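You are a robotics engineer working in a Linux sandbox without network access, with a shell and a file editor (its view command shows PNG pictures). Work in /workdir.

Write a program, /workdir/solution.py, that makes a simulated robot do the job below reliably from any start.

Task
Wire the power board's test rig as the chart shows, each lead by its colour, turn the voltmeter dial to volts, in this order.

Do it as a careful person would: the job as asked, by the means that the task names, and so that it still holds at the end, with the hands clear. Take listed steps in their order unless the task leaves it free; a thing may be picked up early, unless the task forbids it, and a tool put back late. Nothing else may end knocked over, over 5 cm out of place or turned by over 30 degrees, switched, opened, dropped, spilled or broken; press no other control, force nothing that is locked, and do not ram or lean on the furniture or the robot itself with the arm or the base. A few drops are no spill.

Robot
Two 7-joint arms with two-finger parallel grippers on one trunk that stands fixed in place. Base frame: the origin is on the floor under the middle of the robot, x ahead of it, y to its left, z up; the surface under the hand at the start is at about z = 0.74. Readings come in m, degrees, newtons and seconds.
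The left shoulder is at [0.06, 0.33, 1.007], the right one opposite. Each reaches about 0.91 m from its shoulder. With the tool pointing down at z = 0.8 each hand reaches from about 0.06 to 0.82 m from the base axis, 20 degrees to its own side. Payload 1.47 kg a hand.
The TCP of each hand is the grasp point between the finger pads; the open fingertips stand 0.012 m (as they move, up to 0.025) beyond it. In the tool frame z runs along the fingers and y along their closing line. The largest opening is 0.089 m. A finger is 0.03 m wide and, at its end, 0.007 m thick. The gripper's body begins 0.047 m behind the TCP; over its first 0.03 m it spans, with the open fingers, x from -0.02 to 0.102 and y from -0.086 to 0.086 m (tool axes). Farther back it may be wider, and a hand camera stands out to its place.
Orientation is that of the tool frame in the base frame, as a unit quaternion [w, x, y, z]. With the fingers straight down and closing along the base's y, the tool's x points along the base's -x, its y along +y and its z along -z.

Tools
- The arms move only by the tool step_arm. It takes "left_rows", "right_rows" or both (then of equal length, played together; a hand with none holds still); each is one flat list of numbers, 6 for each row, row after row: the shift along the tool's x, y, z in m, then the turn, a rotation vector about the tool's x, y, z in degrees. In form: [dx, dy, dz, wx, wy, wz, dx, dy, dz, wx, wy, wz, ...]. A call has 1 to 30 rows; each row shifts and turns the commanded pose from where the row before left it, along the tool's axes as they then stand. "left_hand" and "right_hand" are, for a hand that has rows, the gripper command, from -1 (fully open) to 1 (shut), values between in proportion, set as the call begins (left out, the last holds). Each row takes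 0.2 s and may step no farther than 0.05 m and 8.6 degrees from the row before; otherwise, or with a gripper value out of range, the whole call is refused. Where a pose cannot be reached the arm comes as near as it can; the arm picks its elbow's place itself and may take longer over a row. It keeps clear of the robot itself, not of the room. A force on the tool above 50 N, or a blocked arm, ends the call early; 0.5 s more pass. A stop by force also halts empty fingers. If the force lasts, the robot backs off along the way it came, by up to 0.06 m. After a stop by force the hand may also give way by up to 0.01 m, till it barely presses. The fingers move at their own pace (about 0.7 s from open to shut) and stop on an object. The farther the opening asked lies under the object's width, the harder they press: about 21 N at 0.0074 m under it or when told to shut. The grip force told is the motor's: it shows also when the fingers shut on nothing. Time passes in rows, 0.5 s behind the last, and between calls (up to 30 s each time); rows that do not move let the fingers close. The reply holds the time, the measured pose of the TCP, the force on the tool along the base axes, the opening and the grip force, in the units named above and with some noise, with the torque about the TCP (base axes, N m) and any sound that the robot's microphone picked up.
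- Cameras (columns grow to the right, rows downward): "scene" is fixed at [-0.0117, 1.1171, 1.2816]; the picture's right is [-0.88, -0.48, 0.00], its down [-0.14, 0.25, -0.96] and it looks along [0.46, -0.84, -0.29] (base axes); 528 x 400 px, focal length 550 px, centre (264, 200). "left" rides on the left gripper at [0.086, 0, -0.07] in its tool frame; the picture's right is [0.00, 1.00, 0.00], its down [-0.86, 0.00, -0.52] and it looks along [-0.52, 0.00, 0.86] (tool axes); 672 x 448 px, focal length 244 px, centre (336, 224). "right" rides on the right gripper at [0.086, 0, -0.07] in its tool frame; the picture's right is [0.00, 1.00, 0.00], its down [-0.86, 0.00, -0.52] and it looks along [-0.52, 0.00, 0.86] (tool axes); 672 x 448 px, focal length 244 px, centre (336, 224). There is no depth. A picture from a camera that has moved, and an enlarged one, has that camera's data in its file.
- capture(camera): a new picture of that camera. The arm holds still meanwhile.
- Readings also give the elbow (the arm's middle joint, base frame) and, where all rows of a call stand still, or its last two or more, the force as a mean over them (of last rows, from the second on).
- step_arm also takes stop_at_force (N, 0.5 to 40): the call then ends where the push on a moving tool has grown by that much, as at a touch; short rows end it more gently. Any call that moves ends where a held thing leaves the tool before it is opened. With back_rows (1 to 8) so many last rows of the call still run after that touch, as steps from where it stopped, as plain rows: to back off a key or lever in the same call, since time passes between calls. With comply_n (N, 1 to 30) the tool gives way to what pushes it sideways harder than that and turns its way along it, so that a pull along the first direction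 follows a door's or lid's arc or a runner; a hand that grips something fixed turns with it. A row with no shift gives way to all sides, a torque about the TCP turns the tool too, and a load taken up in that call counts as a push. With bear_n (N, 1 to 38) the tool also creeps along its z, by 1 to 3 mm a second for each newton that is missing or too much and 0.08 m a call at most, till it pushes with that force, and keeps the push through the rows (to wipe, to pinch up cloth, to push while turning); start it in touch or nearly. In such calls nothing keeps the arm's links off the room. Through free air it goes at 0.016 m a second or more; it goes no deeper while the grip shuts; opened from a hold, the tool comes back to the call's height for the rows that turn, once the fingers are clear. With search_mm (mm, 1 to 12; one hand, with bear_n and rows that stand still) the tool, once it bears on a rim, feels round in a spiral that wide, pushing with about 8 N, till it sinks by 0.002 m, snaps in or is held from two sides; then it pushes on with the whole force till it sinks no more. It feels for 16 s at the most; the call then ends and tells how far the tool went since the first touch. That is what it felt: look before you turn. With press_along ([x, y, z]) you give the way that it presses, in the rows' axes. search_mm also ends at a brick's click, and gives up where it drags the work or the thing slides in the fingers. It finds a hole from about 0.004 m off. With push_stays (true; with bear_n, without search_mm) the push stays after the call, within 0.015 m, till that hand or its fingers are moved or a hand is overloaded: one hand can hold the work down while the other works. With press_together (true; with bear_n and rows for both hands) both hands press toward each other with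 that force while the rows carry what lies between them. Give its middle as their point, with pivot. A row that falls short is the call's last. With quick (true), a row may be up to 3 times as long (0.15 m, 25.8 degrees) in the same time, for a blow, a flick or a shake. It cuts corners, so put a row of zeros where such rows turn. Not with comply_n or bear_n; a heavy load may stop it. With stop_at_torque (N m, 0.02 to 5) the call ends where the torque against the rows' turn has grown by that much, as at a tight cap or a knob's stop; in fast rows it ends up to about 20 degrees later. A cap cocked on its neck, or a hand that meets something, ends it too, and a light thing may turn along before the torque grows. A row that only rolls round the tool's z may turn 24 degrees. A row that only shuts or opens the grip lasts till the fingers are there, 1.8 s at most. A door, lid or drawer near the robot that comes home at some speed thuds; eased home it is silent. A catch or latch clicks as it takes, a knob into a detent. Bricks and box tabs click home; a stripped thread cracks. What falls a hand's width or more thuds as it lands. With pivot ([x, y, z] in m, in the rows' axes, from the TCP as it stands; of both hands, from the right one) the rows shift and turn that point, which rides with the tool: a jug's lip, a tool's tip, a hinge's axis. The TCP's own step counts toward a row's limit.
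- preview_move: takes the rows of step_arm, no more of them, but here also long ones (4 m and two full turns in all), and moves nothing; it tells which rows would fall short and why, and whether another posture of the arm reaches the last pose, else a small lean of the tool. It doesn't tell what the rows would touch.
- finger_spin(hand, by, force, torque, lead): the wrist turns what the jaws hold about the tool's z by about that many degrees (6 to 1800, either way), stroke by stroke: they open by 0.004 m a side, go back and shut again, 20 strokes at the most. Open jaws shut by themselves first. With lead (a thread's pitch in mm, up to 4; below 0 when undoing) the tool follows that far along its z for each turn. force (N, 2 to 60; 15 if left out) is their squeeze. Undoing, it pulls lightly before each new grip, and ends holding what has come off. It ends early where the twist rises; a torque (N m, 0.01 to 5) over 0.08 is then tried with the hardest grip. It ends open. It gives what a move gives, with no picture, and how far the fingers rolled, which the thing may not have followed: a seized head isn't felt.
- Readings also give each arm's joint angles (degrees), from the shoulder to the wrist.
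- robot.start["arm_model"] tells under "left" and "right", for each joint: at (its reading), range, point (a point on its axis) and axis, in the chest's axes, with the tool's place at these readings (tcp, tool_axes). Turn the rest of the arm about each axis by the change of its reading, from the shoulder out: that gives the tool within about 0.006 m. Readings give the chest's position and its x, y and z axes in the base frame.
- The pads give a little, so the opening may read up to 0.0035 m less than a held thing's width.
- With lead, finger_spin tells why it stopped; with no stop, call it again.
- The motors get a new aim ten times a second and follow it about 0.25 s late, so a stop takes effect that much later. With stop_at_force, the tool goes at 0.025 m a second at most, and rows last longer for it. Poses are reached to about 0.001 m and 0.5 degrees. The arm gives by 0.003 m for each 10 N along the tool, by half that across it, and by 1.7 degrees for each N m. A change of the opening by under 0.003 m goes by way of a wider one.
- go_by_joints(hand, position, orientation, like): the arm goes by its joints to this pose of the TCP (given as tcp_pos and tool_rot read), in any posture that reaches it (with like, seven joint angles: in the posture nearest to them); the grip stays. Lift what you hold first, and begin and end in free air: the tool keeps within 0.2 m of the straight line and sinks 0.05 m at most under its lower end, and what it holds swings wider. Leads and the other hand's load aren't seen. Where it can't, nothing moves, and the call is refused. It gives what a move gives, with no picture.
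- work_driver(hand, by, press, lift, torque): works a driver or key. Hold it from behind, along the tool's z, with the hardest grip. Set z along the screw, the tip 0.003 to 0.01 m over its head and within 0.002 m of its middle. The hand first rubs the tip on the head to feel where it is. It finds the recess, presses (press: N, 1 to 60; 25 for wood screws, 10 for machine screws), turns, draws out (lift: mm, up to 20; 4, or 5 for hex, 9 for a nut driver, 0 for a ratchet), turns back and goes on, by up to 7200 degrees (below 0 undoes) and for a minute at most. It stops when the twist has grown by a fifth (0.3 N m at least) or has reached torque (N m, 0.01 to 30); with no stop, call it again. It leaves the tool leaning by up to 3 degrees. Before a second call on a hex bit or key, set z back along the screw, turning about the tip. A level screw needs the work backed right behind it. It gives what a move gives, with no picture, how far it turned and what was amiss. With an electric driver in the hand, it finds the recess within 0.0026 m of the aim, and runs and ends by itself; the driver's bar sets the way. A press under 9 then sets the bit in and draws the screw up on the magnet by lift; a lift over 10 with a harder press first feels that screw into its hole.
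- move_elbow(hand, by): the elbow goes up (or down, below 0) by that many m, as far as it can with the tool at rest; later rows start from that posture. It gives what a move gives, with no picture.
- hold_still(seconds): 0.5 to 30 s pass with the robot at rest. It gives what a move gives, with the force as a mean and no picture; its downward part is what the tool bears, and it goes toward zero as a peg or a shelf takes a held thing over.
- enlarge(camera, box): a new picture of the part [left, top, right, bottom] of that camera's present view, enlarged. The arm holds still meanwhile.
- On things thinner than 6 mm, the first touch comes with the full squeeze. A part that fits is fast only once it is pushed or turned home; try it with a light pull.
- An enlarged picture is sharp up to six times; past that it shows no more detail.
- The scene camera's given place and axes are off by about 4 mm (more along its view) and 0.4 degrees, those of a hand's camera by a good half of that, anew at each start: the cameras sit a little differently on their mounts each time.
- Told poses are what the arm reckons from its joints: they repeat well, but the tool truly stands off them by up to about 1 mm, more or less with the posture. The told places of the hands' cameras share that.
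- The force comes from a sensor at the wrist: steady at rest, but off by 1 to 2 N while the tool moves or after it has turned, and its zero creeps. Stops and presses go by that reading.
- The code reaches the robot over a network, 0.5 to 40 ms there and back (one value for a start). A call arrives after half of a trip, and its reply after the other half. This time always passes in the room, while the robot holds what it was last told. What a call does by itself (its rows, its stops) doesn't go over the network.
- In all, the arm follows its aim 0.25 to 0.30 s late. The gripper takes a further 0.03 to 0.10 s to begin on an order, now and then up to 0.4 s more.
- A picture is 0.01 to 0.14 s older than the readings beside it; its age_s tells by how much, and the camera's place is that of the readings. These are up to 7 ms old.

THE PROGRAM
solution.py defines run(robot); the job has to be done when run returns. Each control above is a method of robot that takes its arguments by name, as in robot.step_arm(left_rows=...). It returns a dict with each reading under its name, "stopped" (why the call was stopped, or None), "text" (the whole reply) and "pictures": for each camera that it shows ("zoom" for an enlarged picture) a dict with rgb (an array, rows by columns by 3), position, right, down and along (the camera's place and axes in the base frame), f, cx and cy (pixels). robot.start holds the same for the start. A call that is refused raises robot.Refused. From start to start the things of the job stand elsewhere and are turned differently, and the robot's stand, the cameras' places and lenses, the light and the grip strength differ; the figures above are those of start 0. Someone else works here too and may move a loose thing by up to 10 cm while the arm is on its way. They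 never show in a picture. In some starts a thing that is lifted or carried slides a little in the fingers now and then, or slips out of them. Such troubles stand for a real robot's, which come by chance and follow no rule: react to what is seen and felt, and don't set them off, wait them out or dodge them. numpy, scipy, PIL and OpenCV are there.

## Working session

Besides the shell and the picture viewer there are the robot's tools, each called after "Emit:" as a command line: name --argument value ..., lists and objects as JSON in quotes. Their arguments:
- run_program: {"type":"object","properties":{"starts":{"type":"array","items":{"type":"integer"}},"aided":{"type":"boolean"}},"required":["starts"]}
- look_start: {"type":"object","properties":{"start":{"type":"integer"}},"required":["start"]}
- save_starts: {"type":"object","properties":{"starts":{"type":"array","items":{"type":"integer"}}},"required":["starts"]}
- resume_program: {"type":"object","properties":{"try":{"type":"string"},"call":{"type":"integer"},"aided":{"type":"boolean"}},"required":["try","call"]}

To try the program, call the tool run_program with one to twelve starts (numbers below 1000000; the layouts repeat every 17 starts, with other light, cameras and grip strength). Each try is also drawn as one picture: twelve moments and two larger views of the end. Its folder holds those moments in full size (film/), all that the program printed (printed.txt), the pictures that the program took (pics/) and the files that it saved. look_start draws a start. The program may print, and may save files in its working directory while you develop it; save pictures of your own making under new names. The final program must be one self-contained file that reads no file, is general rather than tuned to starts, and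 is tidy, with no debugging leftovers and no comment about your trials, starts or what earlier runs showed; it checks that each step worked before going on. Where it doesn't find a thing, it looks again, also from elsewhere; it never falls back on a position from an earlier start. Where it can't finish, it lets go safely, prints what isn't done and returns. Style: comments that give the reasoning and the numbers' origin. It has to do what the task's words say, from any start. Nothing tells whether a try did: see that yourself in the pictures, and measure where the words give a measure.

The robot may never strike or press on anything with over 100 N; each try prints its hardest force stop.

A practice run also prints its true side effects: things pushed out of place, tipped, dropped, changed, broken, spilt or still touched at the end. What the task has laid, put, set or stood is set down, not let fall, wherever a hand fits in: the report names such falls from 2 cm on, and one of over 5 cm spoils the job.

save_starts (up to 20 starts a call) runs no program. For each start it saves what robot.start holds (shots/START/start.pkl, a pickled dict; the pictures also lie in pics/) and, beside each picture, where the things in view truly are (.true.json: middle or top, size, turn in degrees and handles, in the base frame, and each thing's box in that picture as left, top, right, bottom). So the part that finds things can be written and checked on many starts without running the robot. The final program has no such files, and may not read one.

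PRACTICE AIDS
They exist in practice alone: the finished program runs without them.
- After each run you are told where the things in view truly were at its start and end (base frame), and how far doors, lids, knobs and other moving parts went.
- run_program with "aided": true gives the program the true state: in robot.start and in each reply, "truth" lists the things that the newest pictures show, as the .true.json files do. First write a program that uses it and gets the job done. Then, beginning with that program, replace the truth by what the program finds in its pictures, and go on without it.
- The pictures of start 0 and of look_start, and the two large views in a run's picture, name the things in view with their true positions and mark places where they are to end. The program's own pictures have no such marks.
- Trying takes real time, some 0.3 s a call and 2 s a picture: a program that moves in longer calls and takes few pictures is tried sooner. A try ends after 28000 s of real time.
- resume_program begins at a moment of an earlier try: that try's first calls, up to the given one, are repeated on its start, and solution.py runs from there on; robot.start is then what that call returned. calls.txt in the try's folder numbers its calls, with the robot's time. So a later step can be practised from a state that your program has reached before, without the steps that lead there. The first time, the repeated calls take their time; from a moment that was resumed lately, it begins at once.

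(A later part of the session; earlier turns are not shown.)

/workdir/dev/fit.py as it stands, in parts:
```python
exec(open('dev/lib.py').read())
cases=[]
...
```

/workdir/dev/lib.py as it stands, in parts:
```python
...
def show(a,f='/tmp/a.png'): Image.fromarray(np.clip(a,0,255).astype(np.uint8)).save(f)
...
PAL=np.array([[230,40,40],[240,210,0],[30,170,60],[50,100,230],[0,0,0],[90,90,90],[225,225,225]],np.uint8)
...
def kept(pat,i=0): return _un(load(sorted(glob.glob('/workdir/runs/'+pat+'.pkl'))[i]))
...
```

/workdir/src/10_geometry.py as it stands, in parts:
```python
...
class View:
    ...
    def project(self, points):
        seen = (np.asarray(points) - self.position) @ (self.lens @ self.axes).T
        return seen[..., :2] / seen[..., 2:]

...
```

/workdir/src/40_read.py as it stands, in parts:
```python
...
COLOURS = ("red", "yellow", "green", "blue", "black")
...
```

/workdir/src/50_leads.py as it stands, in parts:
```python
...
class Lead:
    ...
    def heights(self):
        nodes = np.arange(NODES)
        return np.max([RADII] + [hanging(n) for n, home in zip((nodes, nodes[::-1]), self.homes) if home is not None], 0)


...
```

Emit:
run_program --starts '[17,19,20,21,22,23,24,25]'

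```text
start 17: the program ran to its end; ended at 664 s after 353 calls; force stops 0; side effects: none; picture: runs/012_start17/film.png
truly, at the start (base frame, m): red test lead middle [0.414, 0.193, 0.743]; red test plug middle [0.544, 0.2, 0.746], turned 81.0 degrees; red test plug middle [0.535, 0.145, 0.746], turned 81.0 degrees; yellow test lead middle [0.39, 0.316, 0.743]; yellow test plug middle [0.52, 0.319, 0.746], turned 79.0 degrees; yellow test plug middle [0.51, 0.264, 0.746], turned 79.0 degrees; blue test lead middle [0.37, -0.143, 0.743]; blue test plug middle [0.499, -0.117, 0.746], turned 93.0 degrees; blue test plug middle [0.496, -0.173, 0.746], turned 90.0 degrees; green test lead middle [0.331, -0.107, 0.744]; green test plug middle [0.432, -0.024, 0.746], turned 123.0 degrees; green test plug middle [0.434, -0.038, 0.746], turned 128.0 degrees; black test lead middle [0.404, -0.258, 0.743]; black test plug middle [0.527, -0.302, 0.746], turned 58.0 degrees; black test plug middle [0.498, -0.35, 0.746], turned 58.0 degrees; voltmeter dial middle [0.635, -0.285, 0.848], turned to 0.0 degrees (shut 0.0, open 120.0)
truly, at the end (base frame, m): red test lead middle [0.477, 0.291, 0.761]; red test plug middle [0.583, 0.241, 0.782], turned 90.0 degrees; red test plug middle [0.583, 0.376, 0.782], turned 90.0 degrees; yellow test lead middle [0.476, 0.202, 0.76]; yellow test plug middle [0.583, 0.324, 0.782], turned 90.0 degrees; yellow test plug middle [0.583, 0.067, 0.782], turned 90.0 degrees; blue test lead middle [0.481, 0.109, 0.762]; blue test plug middle [0.583, 0.021, 0.782], turned 90.0 degrees; blue test plug middle [0.583, 0.195, 0.782], turned 90.0 degrees; green test lead middle [0.475, -0.145, 0.764]; green test plug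 middle [0.583, -0.208, 0.782], turned 90.0 degrees; green test plug middle [0.583, -0.071, 0.782], turned 90.0 degrees; black test lead middle [0.476, -0.185, 0.761]; black test plug middle [0.583, -0.26, 0.782], turned 90.0 degrees; black test plug middle [0.583, -0.117, 0.782], turned 90.0 degrees; voltmeter dial middle [0.635, -0.285, 0.848], turned to 60.2 degrees (shut 0.0, open 120.0)
truly, parts that move: voltmeter dial turns from 0 (shut) to 120 (open) degrees: 0 at the start, 0 to 60.2 on the way, 60.2 at the end

start 19: the program ran to its end; ended at 1100 s after 550 calls; force stops 0; side effects: none; picture: runs/012_start19/film.png
truly, at the start (base frame, m): red test lead middle [0.33, 0.173, 0.743]; red test plug middle [0.463, 0.183, 0.746], turned 83.0 degrees; red test plug middle [0.448, 0.131, 0.746], turned 85.0 degrees; yellow test lead middle [0.295, 0.355, 0.743]; yellow test plug middle [0.424, 0.333, 0.746], turned 68.0 degrees; yellow test plug middle [0.403, 0.281, 0.746], turned 68.0 degrees; blue test lead middle [0.399, -0.089, 0.743]; blue test plug middle [0.522, -0.134, 0.746], turned 57.0 degrees; blue test plug middle [0.492, -0.182, 0.746], turned 57.0 degrees; green test lead middle [0.385, 0.077, 0.744]; green test plug middle [0.505, 0.026, 0.746], turned 54.0 degrees; green test plug middle [0.473, -0.02, 0.746], turned 54.0 degrees; black test lead middle [0.277, -0.212, 0.743]; black test plug middle [0.391, -0.148, 0.746], turned 107.0 degrees; black test plug middle [0.407, -0.202, 0.746], turned 107.0 degrees; voltmeter dial middle [0.585, -0.285, 0.848], turned to 0.0 degrees (shut 0.0, open 120.0)
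truly, at the end (base frame, m): red test lead middle [0.418, 0.291, 0.763]; red test plug middle [0.533, 0.376, 0.782], turned 90.0 degrees; red test plug middle [0.533, 0.241, 0.782], turned -87.0 degrees; yellow test lead middle [0.464, 0.148, 0.772]; yellow test plug middle [0.533, 0.324, 0.782], turned 90.0 degrees; yellow test plug middle [0.533, 0.067, 0.782], turned 90.0 degrees; blue test lead middle [0.434, 0.15, 0.762]; blue test plug middle [0.533, 0.021, 0.782], turned -90.0 degrees; blue test plug middle [0.533, 0.195, 0.782], turned 90.0 degrees; green test lead middle [0.467, -0.074, 0.772]; green test plug middle [0.533, -0.208, 0.782], turned 90.0 degrees; green test plug middle [0.533, -0.071, 0.782], turned 90.0 degrees; black test lead middle [0.411, -0.189, 0.759]; black test plug middle [0.533, -0.117, 0.782], turned 90.0 degrees; black test plug middle [0.533, -0.26, 0.782], turned 90.0 degrees; voltmeter dial middle [0.585, -0.285, 0.848], turned to 60.7 degrees (shut 0.0, open 120.0)
truly, parts that move: voltmeter dial turns from 0 (shut) to 120 (open) degrees: 0 at the start, 0 to 60.7 on the way, 60.7 at the end

start 20: the program ran to its end; ended at 678 s after 355 calls; force stops 0; side effects: none; picture: runs/012_start20/film.png
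truly, at the start (base frame, m): red test lead middle [0.451, 0.237, 0.743]; red test plug middle [0.582, 0.233, 0.746], turned 82.0 degrees; red test plug middle [0.567, 0.181, 0.746], turned 78.0 degrees; yellow test lead middle [0.441, 0.298, 0.744]; yellow test plug middle [0.565, 0.362, 0.746], turned 116.0 degrees; yellow test plug middle [0.56, 0.299, 0.746], turned 109.0 degrees; blue test lead middle [0.443, -0.05, 0.744]; blue test plug middle [0.57, -0.018, 0.746], turned 93.0 degrees; blue test plug middle [0.572, -0.074, 0.746], turned 87.0 degrees; green test lead middle [0.526, -0.083, 0.744]; green test plug middle [0.638, -0.018, 0.746], turned 108.0 degrees; green test plug middle [0.657, -0.071, 0.746], turned 110.0 degrees; black test lead middle [0.445, -0.116, 0.743]; black test plug middle [0.567, -0.167, 0.746], turned 57.0 degrees; black test plug middle [0.532, -0.21, 0.746], turned 57.0 degrees; voltmeter dial middle [0.735, -0.235, 0.848], turned to 0.0 degrees (shut 0.0, open 120.0)
truly, at the end (base frame, m): red test lead middle [0.577, 0.354, 0.762]; red test plug middle [0.683, 0.291, 0.782], turned 90.0 degrees; red test plug middle [0.683, 0.426, 0.782], turned 90.0 degrees; yellow test lead middle [0.576, 0.257, 0.761]; yellow test plug middle [0.683, 0.374, 0.782], turned 90.0 degrees; yellow test plug middle [0.683, 0.117, 0.782], turned 90.0 degrees; blue test lead middle [0.583, 0.16, 0.761]; blue test plug middle [0.683, 0.071, 0.782], turned 90.0 degrees; blue test plug middle [0.683, 0.245, 0.782], turned 90.0 degrees; green test lead middle [0.574, -0.095, 0.76]; green test plug middle [0.683, -0.158, 0.782], turned 90.0 degrees; green test plug middle [0.683, -0.021, 0.782], turned 90.0 degrees; black test lead middle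 [0.576, -0.129, 0.762]; black test plug middle [0.683, -0.21, 0.782], turned 90.0 degrees; black test plug middle [0.683, -0.067, 0.782], turned 90.0 degrees; voltmeter dial middle [0.735, -0.235, 0.848], turned to 59.7 degrees (shut 0.0, open 120.0)
truly, parts that move: voltmeter dial turns from 0 (shut) to 120 (open) degrees: 0 at the start, 0 to 59.7 on the way, 59.7 at the end

start 21: the program ran to its end; ended at 867 s after 444 calls; force stops 0; side effects: none; picture: runs/012_start21/film.png
truly, at the start (base frame, m): red test lead middle [0.337, 0.084, 0.743]; red test plug middle [0.457, 0.138, 0.746], turned 102.0 degrees; red test plug middle [0.467, 0.083, 0.746], turned 99.0 degrees; yellow test lead middle [0.315, 0.359, 0.743]; yellow test plug middle [0.445, 0.346, 0.746], turned 72.0 degrees; yellow test plug middle [0.428, 0.292, 0.746], turned 72.0 degrees; blue test lead middle [0.336, -0.231, 0.743]; blue test plug middle [0.429, -0.139, 0.746], turned 122.0 degrees; blue test plug middle [0.459, -0.188, 0.746], turned 120.0 degrees; green test lead middle [0.34, 0.005, 0.743]; green test plug middle [0.471, -0.002, 0.746], turned 78.0 degrees; green test plug middle [0.454, -0.057, 0.746], turned 76.0 degrees; black test lead middle [0.368, -0.241, 0.745]; black test plug middle [0.488, -0.294, 0.746], turned 54.0 degrees; black test plug middle [0.454, -0.34, 0.746], turned 53.0 degrees; voltmeter dial middle [0.585, -0.285, 0.848], turned to 0.0 degrees (shut 0.0, open 120.0)
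truly, at the end (base frame, m): red test lead middle [0.44, 0.252, 0.764]; red test plug middle [0.533, 0.376, 0.782], turned 90.0 degrees; red test plug middle [0.533, 0.241, 0.782], turned 90.0 degrees; yellow test lead middle [0.43, 0.208, 0.76]; yellow test plug middle [0.533, 0.324, 0.782], turned 90.0 degrees; yellow test plug middle [0.533, 0.067, 0.782], turned 90.0 degrees; blue test lead middle [0.441, 0.058, 0.762]; blue test plug middle [0.533, 0.195, 0.782], turned 90.0 degrees; blue test plug middle [0.533, 0.021, 0.782], turned 90.0 degrees; green test lead middle [0.449, -0.078, 0.767]; green test plug middle [0.533, -0.071, 0.782], turned 90.0 degrees; green test plug middle [0.533, -0.208, 0.782], turned 90.0 degrees; black test lead middle [0.458, -0.129, 0.764]; black test plug middle [0.533, -0.26, 0.782], turned 90.0 degrees; black test plug middle [0.533, -0.117, 0.782], turned 90.0 degrees; voltmeter dial middle [0.585, -0.285, 0.848], turned to 60.2 degrees (shut 0.0, open 120.0)
truly, parts that move: voltmeter dial turns from 0 (shut) to 120 (open) degrees: 0 at the start, 0 to 60.3 on the way, 60.2 at the end

start 22: the program crashed; ended at 2186 s after 1239 calls; force stops 0; side effects: none; picture: runs/012_start22/film.png
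truly, at the start (base frame, m): red test lead middle [0.519, 0.141, 0.743]; red test plug middle [0.644, 0.178, 0.746], turned 94.0 degrees; red test plug middle [0.648, 0.122, 0.746], turned 94.0 degrees; yellow test lead middle [0.408, 0.246, 0.742]; yellow test plug middle [0.53, 0.292, 0.746], turned 99.0 degrees; yellow test plug middle [0.538, 0.237, 0.746], turned 99.0 degrees; blue test lead middle [0.511, -0.184, 0.743]; blue test plug middle [0.64, -0.162, 0.746], turned 88.0 degrees; blue test plug middle [0.637, -0.217, 0.746], turned 88.0 degrees; green test lead middle [0.474, -0.041, 0.743]; green test plug middle [0.58, 0.035, 0.746], turned 114.0 degrees; green test plug middle [0.602, -0.016, 0.746], turned 114.0 degrees; black test lead middle [0.474, -0.35, 0.743]; black test plug middle [0.591, -0.292, 0.746], turned 104.0 degrees; black test plug middle [0.605, -0.346, 0.746], turned 104.0 degrees; voltmeter dial middle [0.735, -0.285, 0.848], turned to 0.0 degrees (shut 0.0, open 120.0)
truly, at the end (base frame, m): red test lead middle [0.574, 0.303, 0.76]; red test plug middle [0.683, 0.241, 0.782], turned 90.0 degrees; red test plug middle [0.683, 0.376, 0.782], turned 91.0 degrees; yellow test lead middle [0.575, 0.195, 0.761]; yellow test plug middle [0.683, 0.324, 0.782], turned 90.0 degrees; yellow test plug middle [0.683, 0.067, 0.782], turned 90.0 degrees; blue test lead middle [0.584, 0.114, 0.762]; blue test plug middle [0.683, 0.021, 0.782], turned 90.0 degrees; blue test plug middle [0.683, 0.195, 0.781], turned 91.0 degrees; green test lead middle [0.584, -0.16, 0.766]; green test plug middle [0.683, -0.071, 0.782], turned 90.0 degrees; green test plug middle [0.683, -0.208, 0.782], turned 90.0 degrees; black test lead middle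 [0.464, -0.283, 0.752]; black test plug middle [0.324, -0.297, 0.627], turned -134.0 degrees; black test plug middle [0.682, -0.26, 0.782], turned 90.0 degrees; voltmeter dial middle [0.735, -0.285, 0.848], turned to 0.0 degrees (shut 0.0, open 120.0)
truly, parts that move: voltmeter dial turns from 0 (shut) to 120 (open) degrees: 0 at the start, 0 to 0 on the way, 0 at the end
Traceback (most recent call last):
  File "solution.py", line 1512, in run
    job.wire()
    ~~~~~~~~^^
  File "solution.py", line 1467, in wire
    raise Trouble("not all plugs could be put in")
<run_path>.Trouble: not all plugs could be put in

start 23: the program ran to its end; ended at 734 s after 379 calls; force stops 0; side effects: none; picture: runs/012_start23/film.png
truly, at the start (base frame, m): red test lead middle [0.491, -0.084, 0.743]; red test plug middle [0.574, 0.016, 0.746], turned 124.0 degrees; red test plug middle [0.608, -0.029, 0.746], turned 125.0 degrees; yellow test lead middle [0.448, 0.09, 0.743]; yellow test plug middle [0.567, 0.145, 0.746], turned 103.0 degrees; yellow test plug middle [0.579, 0.09, 0.746], turned 103.0 degrees; blue test lead middle [0.541, -0.212, 0.743]; blue test plug middle [0.668, -0.172, 0.746], turned 89.0 degrees; blue test plug middle [0.667, -0.228, 0.746], turned 89.0 degrees; green test lead middle [0.406, -0.118, 0.743]; green test plug middle [0.536, -0.122, 0.746], turned 80.0 degrees; green test plug middle [0.523, -0.173, 0.746], turned 78.0 degrees; black test lead middle [0.502, -0.426, 0.743]; black test plug middle [0.597, -0.337, 0.746], turned 121.0 degrees; black test plug middle [0.626, -0.386, 0.746], turned 121.0 degrees; voltmeter dial middle [0.735, -0.385, 0.848], turned to 0.0 degrees (shut 0.0, open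 120.0)
truly, at the end (base frame, m): red test lead middle [0.577, 0.201, 0.762]; red test plug middle [0.683, 0.141, 0.782], turned 90.0 degrees; red test plug middle [0.683, 0.276, 0.782], turned 90.0 degrees; yellow test lead middle [0.576, 0.106, 0.76]; yellow test plug middle [0.683, 0.224, 0.782], turned 90.0 degrees; yellow test plug middle [0.683, -0.033, 0.782], turned 90.0 degrees; blue test lead middle [0.582, 0.012, 0.762]; blue test plug middle [0.683, -0.079, 0.782], turned 90.0 degrees; blue test plug middle [0.683, 0.095, 0.782], turned 90.0 degrees; green test lead middle [0.573, -0.235, 0.762]; green test plug middle [0.683, -0.308, 0.782], turned 90.0 degrees; green test plug middle [0.683, -0.171, 0.782], turned 90.0 degrees; black test lead middle [0.561, -0.289, 0.759]; black test plug middle [0.683, -0.217, 0.782], turned 90.0 degrees; black test plug middle [0.683, -0.36, 0.782], turned 90.0 degrees; voltmeter dial middle [0.735, -0.385, 0.848], turned to 60.2 degrees (shut 0.0, open 120.0)
truly, parts that move: voltmeter dial turns from 0 (shut) to 120 (open) degrees: 0 at the start, 0 to 60.2 on the way, 60.2 at the end

start 24: the program ran to its end; ended at 778 s after 382 calls; force stops 0; side effects: none; picture: runs/012_start24/film.png
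truly, at the start (base frame, m): red test lead middle [0.327, 0.087, 0.742]; red test plug middle [0.457, 0.102, 0.746], turned 84.0 degrees; red test plug middle [0.451, 0.047, 0.746], turned 84.0 degrees; yellow test lead middle [0.404, 0.24, 0.743]; yellow test plug middle [0.528, 0.282, 0.746], turned 96.0 degrees; yellow test plug middle [0.534, 0.226, 0.746], turned 96.0 degrees; blue test lead middle [0.423, -0.186, 0.743]; blue test plug middle [0.538, -0.123, 0.746], turned 106.0 degrees; blue test plug middle [0.553, -0.177, 0.746], turned 106.0 degrees; green test lead middle [0.438, -0.044, 0.743]; green test plug middle [0.558, 0.007, 0.746], turned 101.0 degrees; green test plug middle [0.569, -0.048, 0.746], turned 101.0 degrees; black test lead middle [0.444, -0.36, 0.743]; black test plug middle [0.574, -0.37, 0.746], turned 73.0 degrees; black test plug middle [0.558, -0.424, 0.746], turned 73.0 degrees; voltmeter dial middle [0.685, -0.335, 0.848], turned to 0.0 degrees (shut 0.0, open 120.0)
truly, at the end (base frame, m): red test lead middle [0.527, 0.266, 0.762]; red test plug middle [0.633, 0.191, 0.782], turned 90.0 degrees; red test plug middle [0.633, 0.326, 0.782], turned 90.0 degrees; yellow test lead middle [0.531, 0.15, 0.764]; yellow test plug middle [0.633, 0.017, 0.782], turned 90.0 degrees; yellow test plug middle [0.633, 0.274, 0.782], turned -91.0 degrees; blue test lead middle [0.549, 0.02, 0.764]; blue test plug middle [0.633, -0.029, 0.782], turned 90.0 degrees; blue test plug middle [0.633, 0.145, 0.782], turned 90.0 degrees; green test lead middle [0.547, -0.125, 0.761]; green test plug middle [0.633, -0.121, 0.782], turned 90.0 degrees; green test plug middle [0.633, -0.258, 0.782], turned 90.0 degrees; black test lead middle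 [0.525, -0.24, 0.761]; black test plug middle [0.633, -0.31, 0.782], turned 90.0 degrees; black test plug middle [0.633, -0.167, 0.782], turned 90.0 degrees; voltmeter dial middle [0.685, -0.335, 0.848], turned to 60.5 degrees (shut 0.0, open 120.0)
truly, parts that move: voltmeter dial turns from 0 (shut) to 120 (open) degrees: 0 at the start, 0 to 60.5 on the way, 60.5 at the end

start 25: the program ran to its end; ended at 854 s after 404 calls; force stops 0; side effects: none; picture: runs/012_start25/film.png
truly, at the start (base frame, m): red test lead middle [0.321, 0.085, 0.743]; red test plug middle [0.449, 0.061, 0.746], turned 67.0 degrees; red test plug middle [0.427, 0.009, 0.746], turned 67.0 degrees; yellow test lead middle [0.285, 0.187, 0.742]; yellow test plug middle [0.412, 0.219, 0.746], turned 92.0 degrees; yellow test plug middle [0.414, 0.163, 0.746], turned 92.0 degrees; blue test lead middle [0.398, -0.315, 0.743]; blue test plug middle [0.51, -0.254, 0.746], turned 103.0 degrees; blue test plug middle [0.531, -0.305, 0.746], turned 105.0 degrees; green test lead middle [0.405, -0.058, 0.743]; green test plug middle [0.532, -0.087, 0.746], turned 65.0 degrees; green test plug middle [0.508, -0.138, 0.746], turned 65.0 degrees; black test lead middle [0.414, -0.355, 0.745]; black test plug middle [0.542, -0.383, 0.746], turned 71.0 degrees; black test plug middle [0.518, -0.431, 0.746], turned 70.0 degrees; voltmeter dial middle [0.635, -0.385, 0.848], turned to 0.0 degrees (shut 0.0, open 120.0)
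truly, at the end (base frame, m): red test lead middle [0.479, 0.211, 0.763]; red test plug middle [0.583, 0.141, 0.782], turned 90.0 degrees; red test plug middle [0.583, 0.276, 0.782], turned 90.0 degrees; yellow test lead middle [0.476, 0.107, 0.763]; yellow test plug middle [0.583, 0.224, 0.782], turned 90.0 degrees; yellow test plug middle [0.583, -0.033, 0.782], turned 90.0 degrees; blue test lead middle [0.464, 0.007, 0.759]; blue test plug middle [0.583, 0.095, 0.781], turned 90.0 degrees; blue test plug middle [0.583, -0.079, 0.782], turned 90.0 degrees; green test lead middle [0.461, -0.236, 0.759]; green test plug middle [0.583, -0.171, 0.782], turned 90.0 degrees; green test plug middle [0.583, -0.308, 0.782], turned 90.0 degrees; black test lead middle [0.474, -0.292, 0.762]; black test plug middle [0.583, -0.36, 0.782], turned 90.0 degrees; black test plug middle [0.583, -0.217, 0.782], turned 90.0 degrees; voltmeter dial middle [0.635, -0.385, 0.848], turned to 60.1 degrees (shut 0.0, open 120.0)
truly, parts that move: voltmeter dial turns from 0 (shut) to 120 (open) degrees: 0 at the start, 0 to 60.1 on the way, 60.1 at the end
```

```bash
cd /workdir && python dev/sum.py 012_start22 | cut -c1-210 | head -42; python dev/sum.py '012_start1*' '012_start2[0134-5]' | grep -v "DIAL\|^rig\|^$" | grep "==\|S:\|FAIL\|search\|heard\|PREV\|False\| p[0-9]" | cut -c1-230; python dev/seq.py 012_start22 3 75
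```

```text
== 012_start22
rig 13 13 
k005 n0 red2l y4 r0.03 t-0.0 search [-6. -0.6 2.1] 
k008 n1 [('yellow', (True, False))] 5 red0l y-3 r0.03 t-0.0 search [-6.7 1.8 1.5] 
k011 n2 gre8r y23 r0.04 t-0.3 search [-7.1 -1. 1.2] 
k014 n3 blu6r y-2 r0.03 t-0.1 [-5.4 -0.6 2.9] 
k017 n4 bla9r y14 r0.03 t-0.4 [-5.4 -0.8 2.5] 
k020 n5 yel1l y8 r1.03 S:yellow 15 left [-277. 244.] 7 [-236. 48. -2.] t0.1 t3.0
k023 n5 yel1l y48 r1.04 S:yellow 12 left [-247. 79.] 43 [-270. 108. 76.] t-0.1 t-0.5
k026 n5 yel1l y59 r0.04 t0.2 search [-6.9 -1.2 1.3] 
k029 n6 yel5l y-41 r0.04 t-0.0 [-0.7 -0.3 1. ] 
k032 n7 bla11r y-42 r0.04 t-0.7 [-5.5 -0.5 1.8] 
k035 n8 blu3l y-39 r1.05 S:blue 3.6 right [ -70. -238.] -39 [-269. -50. -36.] t-0.3 t3.4 FAIL shift cut short heard: pop
k038 n7 [('black', (True, False))] 5 gre10r y49 r1.05 S:green 15 right [-135. -109.] 33 [-186. -83. 38.] t-0.3 t-0.4
k041 n7 [('black', (True, False))] 5 gre10r y37 r0.04 t-0.3 [-4.7 -0.8 2.2] 
k044 n8 [('black', (True, False))] 5 bla9r y-203 r1.91 S:black 16 right [-254. -254.] -13 [-213. -232. 17.] t-0.3 t-0.7
k047 n8 [('black', (True, False))] 5 bla9r y-199 r1.14 S:black 10 right [-293. -248.] -34 [-247. -254. -11.] t-0.2 t-0.8
k050 n8 [('black', (True, False))] 5 bla9r y-197 r1.14 S:black 10 right [-287. -268.] -18 [-252. -259. -3.] t-0.3 t-0.7
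k053 n8 [('black', (True, False))] 5 bla9r y-196 r1.14 S:black 10 right [-288. -277.] -16 [-254. -271. -9.] t-0.3 t-0.9
k056 n8 [('black', (True, False))] 5 bla9r y-197 r1.14 S:black 10 right [-287. -284.] -14 [-248. -300. 0.] t-0.1 t-0.6
k059 n8 [('black', (True, False))] 5 bla9r y-194 r1.13 S:black 10 right [-287. -306.] -9 [-255. -306. 20.] t-0.3 t-0.6
k062 n8 [('black', (True, False))] 5 blu3l y-91 r1.06 S:blue 3.6 left [-232. -138.] 89 [-209. -104. 121.] t-0.2 t0.0
k065 n8 [('black', (True, False))] 5 blu3l y-67 r0.05 FAIL no way to the look
k067 n8 [('black', (True, False))] 5 bla9r y-198 r1.08 S:black 10 right [-281. -313.] -4 [-249. -321. 14.] t-0.3 t-1.0
k070 n8 [('black', (True, False))] 5 blu3l y-67 r0.32 FAIL no way to the look
k072 n8 [('black', (True, False))] 5 blu3l y-67 r0.84 S:blue 7 right [-215. -74.] -70 [-187. -61. -65.] t0.0 t-0.4
k075 n8 [('black', (True, False))] 5 blu3l y-56 r0.11 FAIL no way to the look
k077 n8 [('black', (True, False))] 5 blu3l y-63 r0.59 S:blue 7 right [-188. -64.] -67 [-157. -45. -58.] t-0.2 t-0.5
k080 n8 [('black', (True, False))] 5 blu3l y-57 r0.05 t0.2 [-5.2 0.1 2.5] 
k083 n9 [('black', (True, False))] 5 bla9r y-200 r1.1 S:black 10 right [-284. -331.] -5 [-227. -296. 5.] t-0.2 t-0.7
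k086 n9 [('black', (True, False))] 5 bla9r y-199 r1.08 S:black 10 right [-282. -314.] -1 [-247. -301. 7.] t0.1 t-0.7
k089 n9 [('black', (True, False))] 5 bla9r y-191 r1.13 S:black 10 right [-285. -314.] -5 [-252. -304. 13.] t0.0 t-0.9
k092 n9 [('black', (True, False))] 5 bla9r y-200 r1.09 S:black 10 right [-285. -319.] -8 [-263. -298. 20.] t0.1 t-0.6
k095 n9 [('black', (True, False))] 5 bla9r y-192 r1.13 S:black 10 right [-284. -317.] -5 [-250. -306. 7.] t-0.5 t-0.8
k098 n9 [('black', (True, False))] 5 bla9r y-191 r1.13 S:black 10 right [-284. -319.] -5 [-242. -310. 23.] t-0.3 t-0.9
k101 n9 [('black', (True, False))] 5 bla9r y-199 r1.08 S:black 10 right [-284. -322.] -8 [-256. -311. 27.] t-0.2 t-0.7
k104 n9 [('black', (True, False))] 5 bla9r y-199 r1.08 S:black 10 right [-284. -325.] -5 [-251. -312. 7.] t-0.1 t-0.8
k107 n9 [('black', (True, False))] 5 bla9r y-200 r1.08 S:black 10 right [-284. -325.] -5 [-260. -302. 9.] t-0.4 t-1.0
k110 n9 [('black', (True, False))] 5 bla9r y-193 r1.13 S:black 10 right [-284. -320.] -6 [-253. -300. 5.] t-0.2 t-0.7
k113 n9 [('black', (True, False))] 5 bla9r y-191 r1.13 S:black 10 right [-285. -317.] -8 [-238. -343. 12.] t-0.2 t-0.8
k116 n9 [('black', (True, False))] 5 bla9r y-194 r1.07 S:black 10 right [-285. -341.] -7 [-236. -376. -3.] t-0.2 t-0.7
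k119 n9 [('black', (True, False))] 5 bla9r y-192 r1.07 S:black 10 right [-280. -366.] -13 [-236. -355. -8.] t-0.2 t-0.9
== 012_start17
k024 n7 gre8r y12 r1.03 S:green 14 right [-253. -84.] 22 [-213. -155. 2.] t0.4 t0.1
k036 n10 p5 -0.1 p3 -0.2 p2 -0.5 p1 0.6 p0 0.5 p11 0.3 p10 0.0 p9 -0.2 p8 -0.3 p6 -0.5
== 012_start19
k012 n3 gre8r y-42 r0.04 t0.2 search [-5.9 1.3 0.2] 
k015 n4 blu3r y-33 r0.03 t0.2 search [-4.8 -0.2 -0.1] 
k018 n5 bla9l y87 r0.05 t-0.2 search search [-4. -3.5 2.6] 
k021 n6 gre10l y-45 r1.04 S:green 23 right [-192. 50.] 54 [-227. -68. 56.] t0.2 t-0.5
k024 n6 gre10l y3 r0.03 FAIL not there or not free
k030 n7 red2l y-48 r1.01 S:red 21 left [-209. 204.] 111 [-209. 416. 193.] t0.5
k033 n7 red2l y-76 r2.04 S:red 23 left [-222. 432.] 5 [-192. 252. -22.] t0.2 t-0.2
k039 n8 gre10l y-2 r0.06 FAIL not there or not free
k042 n8 gre10l y-2 r0.6 S:green 7 right [-85. -1.] -5 [-100. 96. -2.] t0.4 t-0.4
k045 n8 gre10l y20 r0.03 t0.2 FAIL not plugged in t0.2
k048 n8 blu6r y-76 r0.05 t0.2 FAIL not plugged in t0.1
k051 n8 gre10l y26 r0.19 t0.3 FAIL not plugged in t0.5
k057 n9 gre10l y53 r0.2 t0.2 FAIL not plugged in t0.3
k060 n9 gre10l y54 r0.37 t0.1 search search [-0.9 -1.1 3.5] 
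k063 n10 p10 -0.3 p9 0.8 p5 1.2 p2 -0.8 p1 -0.7 p0 0.0 p11 0.2 p8 0.8 p6 -0.2 p3 None p3 None p3 None
k064 n10 p3 0.9
== 012_start20
k024 n7 yel5l y-13 r1.0 S:yellow 7 left [-136. 227.] -17 [-171. 193. -9.] t0.4 t-0.1
k036 n10 p6 -0.3 p5 -0.1 p3 0.0 p2 0.4 p1 -0.6 p0 -0.1 p11 0.1 p10 0.5 p9 -0.4 p8 0.3
== 012_start21
k021 n6 [('black', (True, False))] 5 red2l y-64 r2.22 S:red 9 right [-83. 17.] -58 [-123. 103. -36.] PREVIEW FAIL out of reach
k024 n6 blu3r y-53 r1.87 S:blue 15 left [-152. -68.] 8 [-257. 121. 14.] t4.4 FAIL landed on something
k027 n6 red2l y-64 r2.21 S:red 12 right [-97. 47.] -62 [-157. 124. -35.] t-0.1 t-0.3
k030 n6 [('black', (True, False))] 5 red2l y-46 r0.04 t0.2 search search [-4.9 1. 0.5] 
k033 n7 [('black', (True, False))] 5 yel5l y-4 r0.02 t0.2 [-0.7 0. 1.1] 
k036 n8 [('black', (True, False))] 5 blu3r y-52 r1.73 S:blue 17 left [-174. -77.] 36 [-274. 46. 133.] t3.9 FAIL landed on something
k039 n8 blu3r y-52 r1.79 S:blue 20 right [-187. -101.] -111 [-218. -74. -130.] t0.4 t-0.1
k042 n8 blu3r y-10 r1.03 S:blue 16 left [-192. -62.] 31 [-213. -25. 98.] t4.3 FAIL landed on something
k045 n8 blu3r y-11 r1.03 S:blue 18 left [-203. -73.] 53 [-231. 1. 150.] t0.4 t0.1
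k048 n8 blu3l y49 r0.03 t0.2 search [-2.8 -1.7 0.5] 
k054 n10 p5 0.7 p3 0.5 p2 -0.2 p1 0.6 p0 0.5 p11 0.7 p10 0.7 p9 -0.0 p8 0.1 p6 0.2
== 012_start23
k018 n5 blu3l y-4 r1.1 S:blue 13 right [-134. -136.] -9 [-292. -65. -70.] t0.1 t3.2
k033 n9 blu3l y-97 r2.06 S:blue 9 left [-202. -111.] 91 [-179. -21. 154.] t0.2 t-0.3
k039 n10 p5 -0.5 p3 0.4 p2 0.0 p1 -0.7 p0 -0.1 p11 0.2 p10 0.1 p9 -0.0 p8 -0.1 p6 0.4
== 012_start24
k003 n0 bla11r y-16 r0.03 t-0.1 search search [-3.4 -1.8 -1.2] 
k018 n5 red2l y-5 r0.02 t0.1 search [-5.5 1.4 1.4] 
k027 n8 blu6r y-84 r2.05 S:blue 17 right [-119. 40.] -17 [-205. 155. -48.] PREVIEW FAIL out of reach
k030 n8 blu6r y-84 r2.05 S:blue 20 right [-141. 31.] 55 [-250. 132. 33.] t-1.1 t-0.8 FAIL shift cut short
k033 n8 blu6l y65 r1.05 S:blue 7 left [-135. 92.] 70 [-164. 40. 74.] t0.3 t-0.0
k042 n10 p6 0.3 p5 0.0 p3 0.3 p2 -0.2 p1 0.1 p0 -0.3 p11 0.1 p10 0.5 p9 -0.2 p8 0.9
== 012_start25
k009 n2 red2l y-24 r0.03 t0.7 search [-3.6 1.3 0.9] 
k015 n4 [('blue', (True, False))] 5 red0l y-53 r0.04 t1.1 search [-5.3 0.9 1.3] 
k018 n5 [('blue', (True, False))] 5 blu3r y13 r0.03 t0.7 [0.1 1.3 1.3] 
k024 n7 gre8r y32 r1.04 S:green 8 right [-68. -30.] 34 [-110. -29. 11.] t0.2 t0.1
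k030 n8 blu6r y-82 r0.05 t0.3 search search [ 3.4 -1.9 -1.4] False FAIL not plugged in t-0.0
k033 n8 blu6r y-76 r0.23 t0.1 search search [-0.4 1.2 3.9] 
k039 n10 p5 -0.1 p2 0.1 p1 0.3 p0 0.2 p11 -0.2 p10 0.0 p9 0.5 p8 -0.1 p6 -0.3 p3 None p3 None p3 None
k040 n10 p3 -0.4
```

View /tmp/a.png

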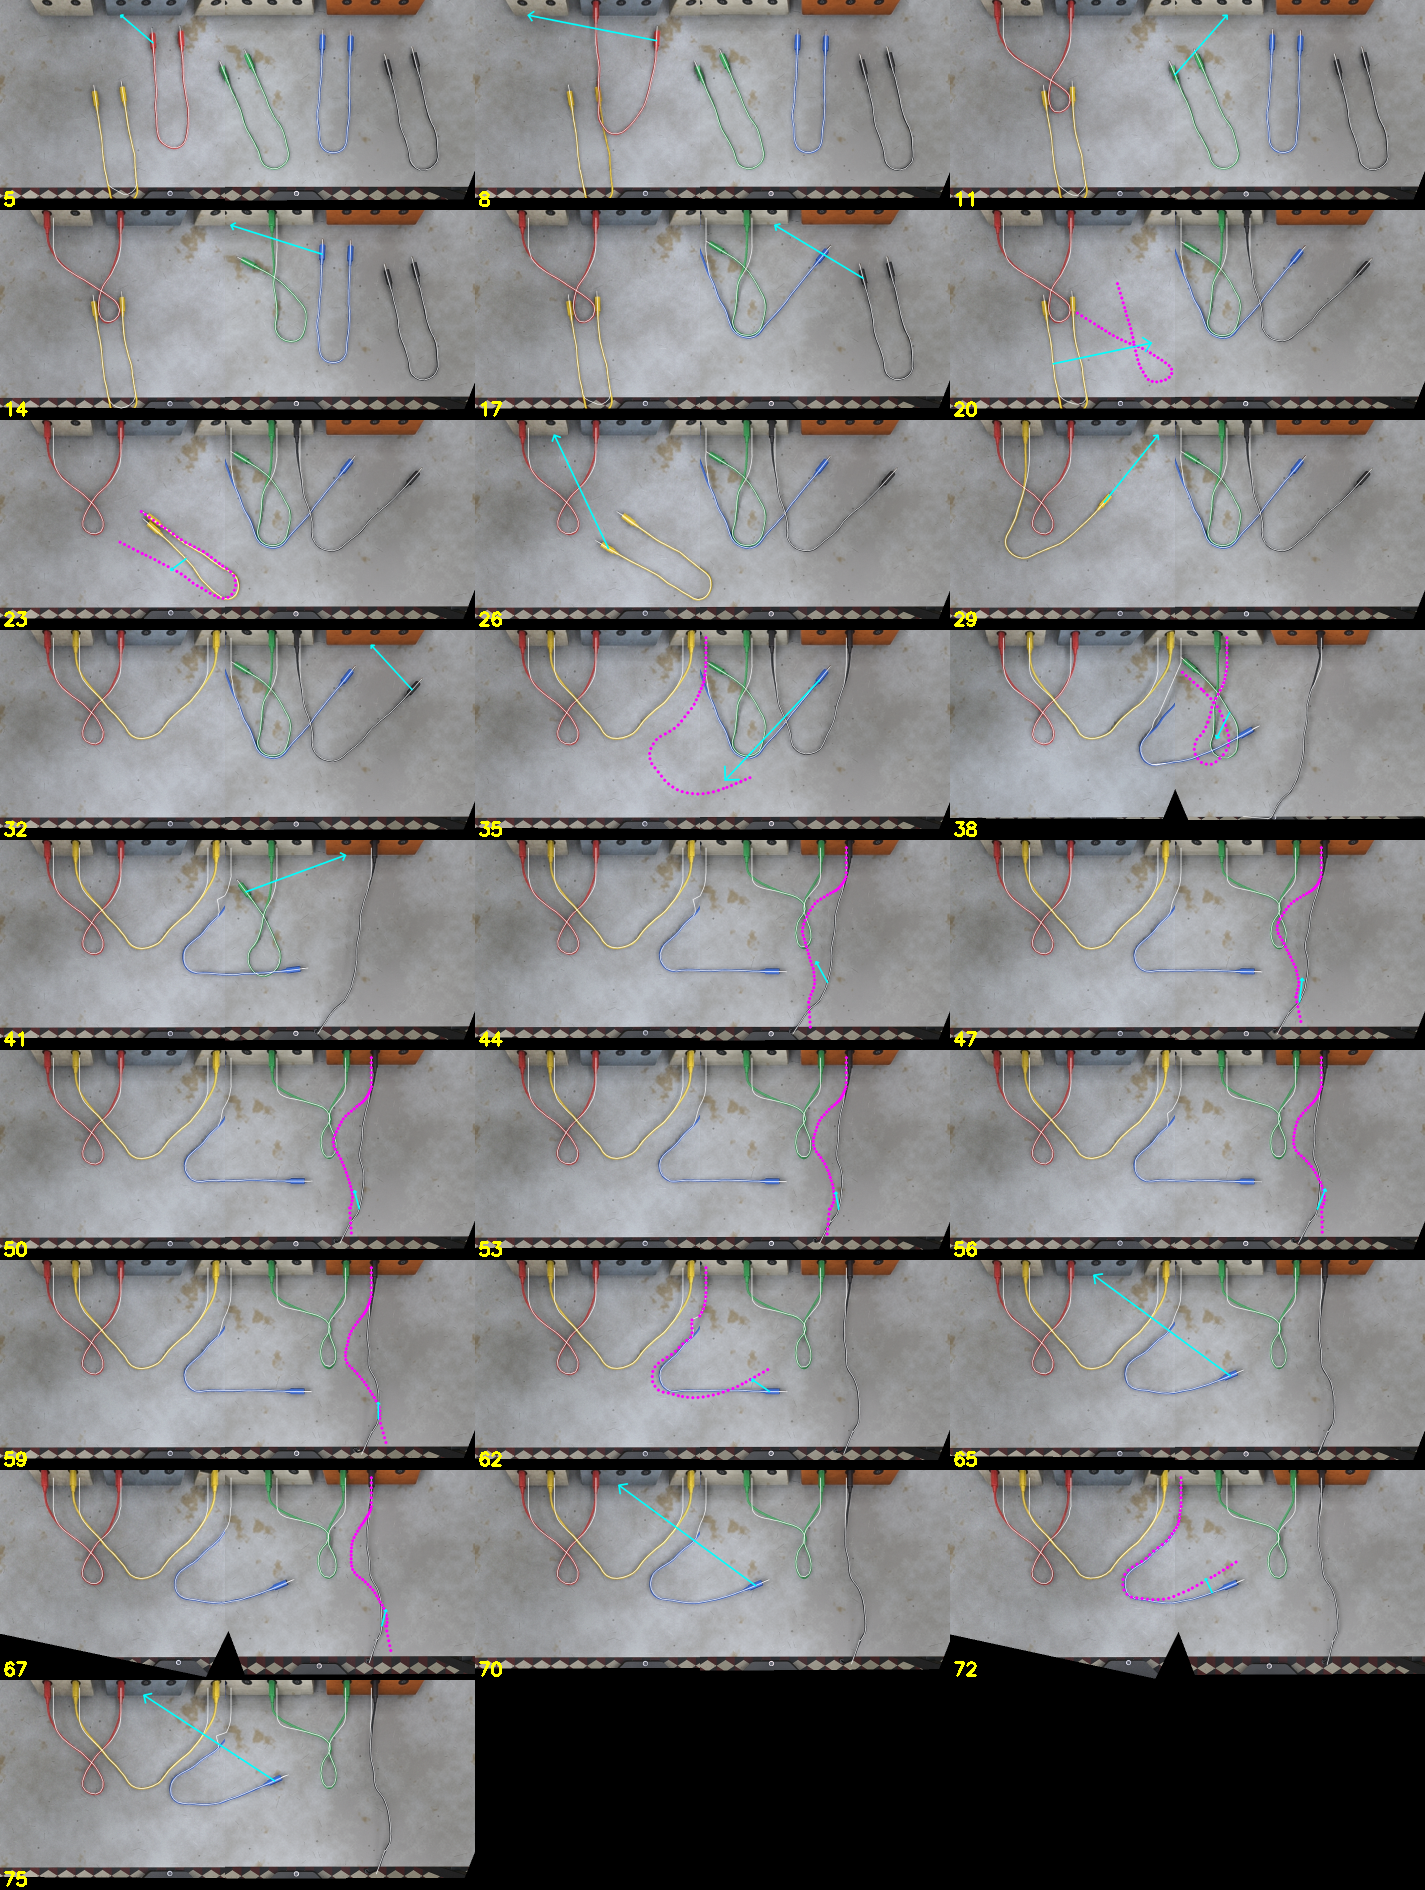

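```bash
cd /workdir && f(){ sed -n "/^keep $2/,/^keep $3/p" runs/$1/log.txt | grep -v "^keep\|^SURVEY\|  plan\|  shifts" | sed 's/: changed by as much.*//; s/the commanded pose.*//; s/it sank and bears.*/sank/; s/  */ /g' | cut -c1-${4:-170}; echo; }; f 012_start22 k036 k037 | tail -7; f 012_start22 k065 k067; f 012_start19 k046 k047 | tail -12;  f 012_start19 k049 k050 | tail -9; f 012_start19 k052 k053 | tail -9; f 012_start19 k061 k062 | tail -9; f 012_start25 k031 k032 | tail -15; f 012_start25 k039 k040 | tail -22 | head -12; grep -h preview runs/012*/log.txt
```

```text
 559.3 r [-183.6 -131.5 31.8] yaw -37 F[5.1, -1.6, 0.9] o11.9 j7 -80 
 560.5 r [-183.8 -131. 30.9] yaw -37 F[6.1, -2.2, 0.9] o11.6 j7 -79 
 562.3 r [-182.4 -130.8 28.7] yaw -37 F[3.0, -1.2, 0.7] o11.6 j7 -79 stopped in row 6 
 touch 3.4
 563.3 r [-182.7 -130.6 28.2] yaw -37 F[2.5, -1.6, 0.7] o19.1 j7 -79 
 FAIL shift cut short

WIRE blue 3 left [-0.203 -0.104] -67 0.05
 897.3 l [-192.5 153.4 354.4] yaw -12 F[0.3, 0.3, 0.6] o31.6 j7 -175 left hand out of reach, approached as far as the arm can: row 2 (row 2: joint 1, 7 at its end (1 is a
 897.3 r [-229.4 -269.3 383.1] yaw -0 F[-0.1, 1.1, 0.1] o31.9 j7 -146 left hand out of reach, approached as far as the arm can: row 2 (row 2: joint 1, 7 at its end (1 is 
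 898.6 l [-193.2 150.5 353.9] yaw -13 F[-0.3, 0.2, 0.6] o23.5 j7 -176 left hand out of reach, approached as far as the arm can: row 1 (row 1: joint 1, 7 at its end (1 is 
 899.4 l [-193.5 148.3 351.5] yaw -13 F[-0.2, 0.4, 0.5] o23.5 j7 -175 left hand out of reach, approached as far as the arm can: row 1 (row 1: joint 1, 7 at its end (1 is 
 900.2 l [-193. 147.1 350.9] yaw -13 F[-0.1, 0.5, 0.6] o23.5 j7 -176 left hand out of reach, approached as far as the arm can: row 1 (row 1: joint 1, 7 at its end (1 is a
 FAIL no way to the look
 901.0 l [-193.7 156.4 353.4] yaw -12 F[-0.2, 0.3, 0.6] o23.5 j7 -176 left hand out of reach, approached as far as the arm can: row 1 (row 1: joint 1, 7 at its end (1 is 
 901.0 r [-198.8 -285.2 386.7] yaw -0 F[0.1, 0.3, 0.5] o31.9 j7 -152 left hand out of reach, approached as far as the arm can: row 1 (row 1: joint 1, 7 at its end (1 is a

 touch 0.2
 621.1 l [-74.2 96.1 26.6] yaw 20 F[-0.4, -0.5, 0.6] o21.2 j7 -151 
 622.0 l [-74.1 96.1 26.7] yaw 20 F[-0.1, -0.4, 0.5] o11.9 j7 -151 
 629.6 l [-101.4 8.1 72.6] yaw 14 F[3.2, 2.7, -0.5] o11.9 j7 -138 stopped in row 13 
 FAIL not plugged in
 635.0 l [-75. 94.6 72. ] yaw 19 F[-0.1, 0.1, 0.0] o11.9 j7 -145 
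 637.6 l [-74.7 95.4 32.7] yaw 19 F[0.5, -0.3, 0.1] o11.9 j7 -149 
 638.7 l [-75.3 94.3 32.8] yaw 19 F[-0.4, -0.2, 0.1] o11.9 j7 -149 
 641.0 l [-75.1 94. 26.6] yaw 19 F[0.0, 0.0, 0.2] o11.9 j7 -150 stopped in row 9 
 touch 0.2
 642.0 l [-75.2 94.1 26.6] yaw 19 F[-0.4, -0.1, -0.1] o20.2 j7 -150 

 674.0 r [-100.9 -11.9 73.1] yaw -0 F[-2.5, -4.2, 3.6] o11.9 j7 -133 stopped in row 21 
 FAIL not plugged in
 678.1 r [-115.2 -24.3 72.1] yaw -71 F[2.4, 4.2, -3.7] o11.9 j7 -65 stopped in row 18 
 680.7 r [-115.2 -24.5 33.3] yaw -72 F[0.1, -0.5, -0.1] o11.9 j7 -66 
 681.9 r [-115.3 -24.4 32.5] yaw -72 F[-0.1, 0.1, -0.3] o11.9 j7 -66 
 684.0 r [-115.3 -24.3 26.5] yaw -72 F[0.2, 0.2, 0.1] o11.9 j7 -66 stopped in row 8 
 touch 0.1
 685.1 r [-115.3 -24.4 26.5] yaw -72 F[0.2, 0.1, 0.0] o19.4 j7 -66 

 716.5 l [-99.7 4.1 72.4] yaw 19 F[2.7, 2.6, -0.7] o11.9 j7 -128 stopped in row 13 
 FAIL not plugged in
 721.8 l [-82.2 95.7 72. ] yaw 25 F[0.3, -0.1, -0.1] o11.9 j7 -131 
 724.4 l [-82.3 96.3 32.8] yaw 25 F[-0.2, 0.3, -0.2] o11.9 j7 -136 
 725.5 l [-81.9 95.5 32.7] yaw 25 F[0.1, -0.3, 0.0] o11.9 j7 -137 
 727.7 l [-81.8 95.8 26.9] yaw 25 F[0.1, -0.1, 0.3] o11.9 j7 -137 stopped in row 8 
 touch 0.5
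 728.6 l [-82.7 95.1 26.9] yaw 25 F[0.1, 0.0, -0.4] o20.2 j7 -137 

 856.2 l [ -83.8 -239.3 71.5] yaw -0 F[0.1, 0.7, 0.0] o11.5 j7 -130 
 857.5 l [ -65.2 -239.6 71.1] yaw -0 F[0.0, 0.6, 0.0] o11.5 j7 -131 
 859.3 l [ -50.5 -240. 62.3] yaw -0 F[-0.2, 0.0, 0.0] o11.5 j7 -132 
 861.5 l [ -43.6 -240.7 61.9] yaw -0 F[-1.3, 0.7, -0.7] o11.5 j7 -132 stopped in row 8 
 864.7 l [ -36.3 -240.4 64.2] yaw -0 F[-0.9, 0.8, -0.4] o11.5 j7 -132 the left tool went since the first touch: [0.0058, 0.0004, 0.0006] stopped in row 2 : sank
 881.4 l [ -28.1 -238.9 59. ] yaw -1 F[-1.5, -0.2, -1.5] o11.5 j7 -135 the left tool went since the first touch: [0.0085, 0.0017, -0.0054] heard: snap stopped in row 2 : 
 depth [-0.9 -1.1 3.5] True
 882.4 l [ -28.1 -238.7 59.1] yaw -1 F[-0.2, -0.2, 0.1] o19.4 j7 -135 

 466.9 r [-64.6 -10.6 72.3] yaw 0 F[0.0, -0.5, 0.3] o11.8 j7 -114 
 468.6 r [-50.9 -11.1 61.3] yaw 0 F[0.1, 0.0, 0.0] o11.8 j7 -115 
 471.1 r [-40.1 -10.9 61.8] yaw 0 F[-1.0, 0.0, -0.5] o11.8 j7 -117 stopped in row 8 
 488.3 r [-34.9 -9.1 63.6] yaw 0 F[-3.8, 2.2, -5.2] o11.8 j7 -118 the right tool went since the first touch: [0.0051, 0.0018, 0.0017]
 500.4 r [-32.5 -8.9 63.2] yaw 0 F[-1.7, 0.2, -1.0] o11.8 j7 -117 the right tool went since the first touch: [0.0022, 0.0002, -0.0005] stopped in row 2 : sank
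 depth [ 3.4 -1.9 -1.4] False
 FAIL not plugged in
 503.1 r [-63.4 -8.8 63.1] yaw -0 F[0.3, -0.4, -0.3] o11.8 j7 -115 
 511.8 r [ -89.2 -153.8 71.5] yaw -70 F[-0.1, 0.4, -0.8] o11.8 j7 -67 
 514.4 r [ -89.5 -154.6 31.2] yaw -70 F[0.0, -0.1, 0.3] o11.8 j7 -62 
 515.5 r [ -89. -153.5 31.1] yaw -70 F[0.1, 0.3, 0.0] o11.8 j7 -62 
 517.7 r [ -88.9 -153.7 25.5] yaw -70 F[0.2, 0.0, 0.4] o11.8 j7 -61 stopped in row 8 
 touch -0.0
 518.6 r [ -89. -153.7 25.7] yaw -70 F[-0.1, 0.0, 0.5] o19.8 j7 -61 

 777.2 r [-22.3 150.1 73.3] yaw -2 F[-1.0, 0.8, 2.1] o21.7 j7 -105 
 777.9 r [-22.1 149.7 72.7] yaw -2 F[-1.2, 0.7, 2.7] o22.0 j7 -105 right hand out of reach, approached as far as the arm can: row 1 (row 1: joint 1 at its end (1 is at th
 pressed 3 None
 779.1 r [-28. 151.7 83.1] yaw -2 F[-0.4, 0.2, -0.1] o21.7 j7 -104 right hand out of reach, approached as far as the arm can: row 2 (row 2: joint 1 at its end (1 is at th
 779.8 r [-34. 152.5 91.5] yaw -2 F[0.1, 0.2, -0.2] o21.7 j7 -103 right hand out of reach, approached as far as the arm can: row 1 (row 1: joint 1 at its end (1 is at the
 780.9 r [-33.6 154.3 86.7] yaw -1 F[-0.1, -0.4, 0.0] o21.7 j7 -104 right hand out of reach, approached as far as the arm can: row 2 (row 2: joint 1 at its end (1 is at t
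 783.4 r [-25.6 152.1 74.4] yaw -1 F[0.0, 0.3, 0.2] o21.7 j7 -105 
 785.4 r [-25.5 152.2 71.9] yaw -1 F[0.3, 0.2, 1.5] o21.7 j7 -105 
 786.1 r [-25. 152.2 71.5] yaw -1 F[-1.3, 1.2, 2.3] o22.0 j7 -105 right hand out of reach, approached as far as the arm can: row 1 (row 1: joint 1 at its end (1 is at the
 pressed 3 None
 787.6 r [-33.1 153.3 86.4] yaw -1 F[0.1, 0.0, 0.3] o21.7 j7 -104 right hand out of reach, approached as far as the arm can: row 3 (row 3: joint 1 at its end (1 is at the
 788.4 r [-38.1 154.7 96.1] yaw -1 F[0.5, 0.0, 0.0] o21.7 j7 -103 right hand out of reach, approached as far as the arm can: row 1 (row 1: joint 1 at its end (1 is at the
preview right hand would fall short: row 3 (row 3: joint 1 at its end (1 is at the shoulder); short by 0.031 m and 7.0 degrees; another posture of the arm reaches the last pose)
preview right hand would fall short: row 3 (row 3: joint 1 at its end (1 is at the shoulder); short by 0.035 m and 7.0 degrees; another posture of the arm reaches the last pose)
```

```bash
cd /workdir && cat > dev/close.py <<'EOF'
# close.py run:k ... : close looks with the chains as traced
exec(open('dev/lib.py').read())
ims=[]
for a in sys.argv[1:]:
    run,k=a.split(':'); K=kept(f'{run}/k{int(k):03d}_close'); v=K['view']; im=v.rgb.copy(); t=kept(f'{run}/k*_survey')['table']
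    for l in K['leads']:
        p=v.project(np.column_stack([l.chain,t+l.heights()]))
        for q in p:
            if abs(q).max()<2000: cv2.circle(im,tuple(map(int,q)),5,(255,255,255),-1); cv2.circle(im,tuple(map(int,q)),4,tuple(map(int,PAL[COLOURS.index(l.colour)])),-1)
    cv2.drawMarker(im,tuple(map(int,v.project(np.r_[K['place'],t+.003]))),(255,0,255),0,30,2)
    cv2.putText(im,a[4:],(5,30),0,1,(255,255,0),2); ims.append(cv2.resize(im,None,fx=.6,fy=.6,interpolation=cv2.INTER_AREA))
while len(ims)%3: ims.append(ims[0]*0)
show(np.vstack([np.hstack(ims[i:i+3]) for i in range(0,len(ims),3)]))
EOF
python dev/close.py 012_start21:25 012_start21:37 012_start21:43 012_start19:25 012_start19:40 010_start16:34
```

```text
(no output)
```

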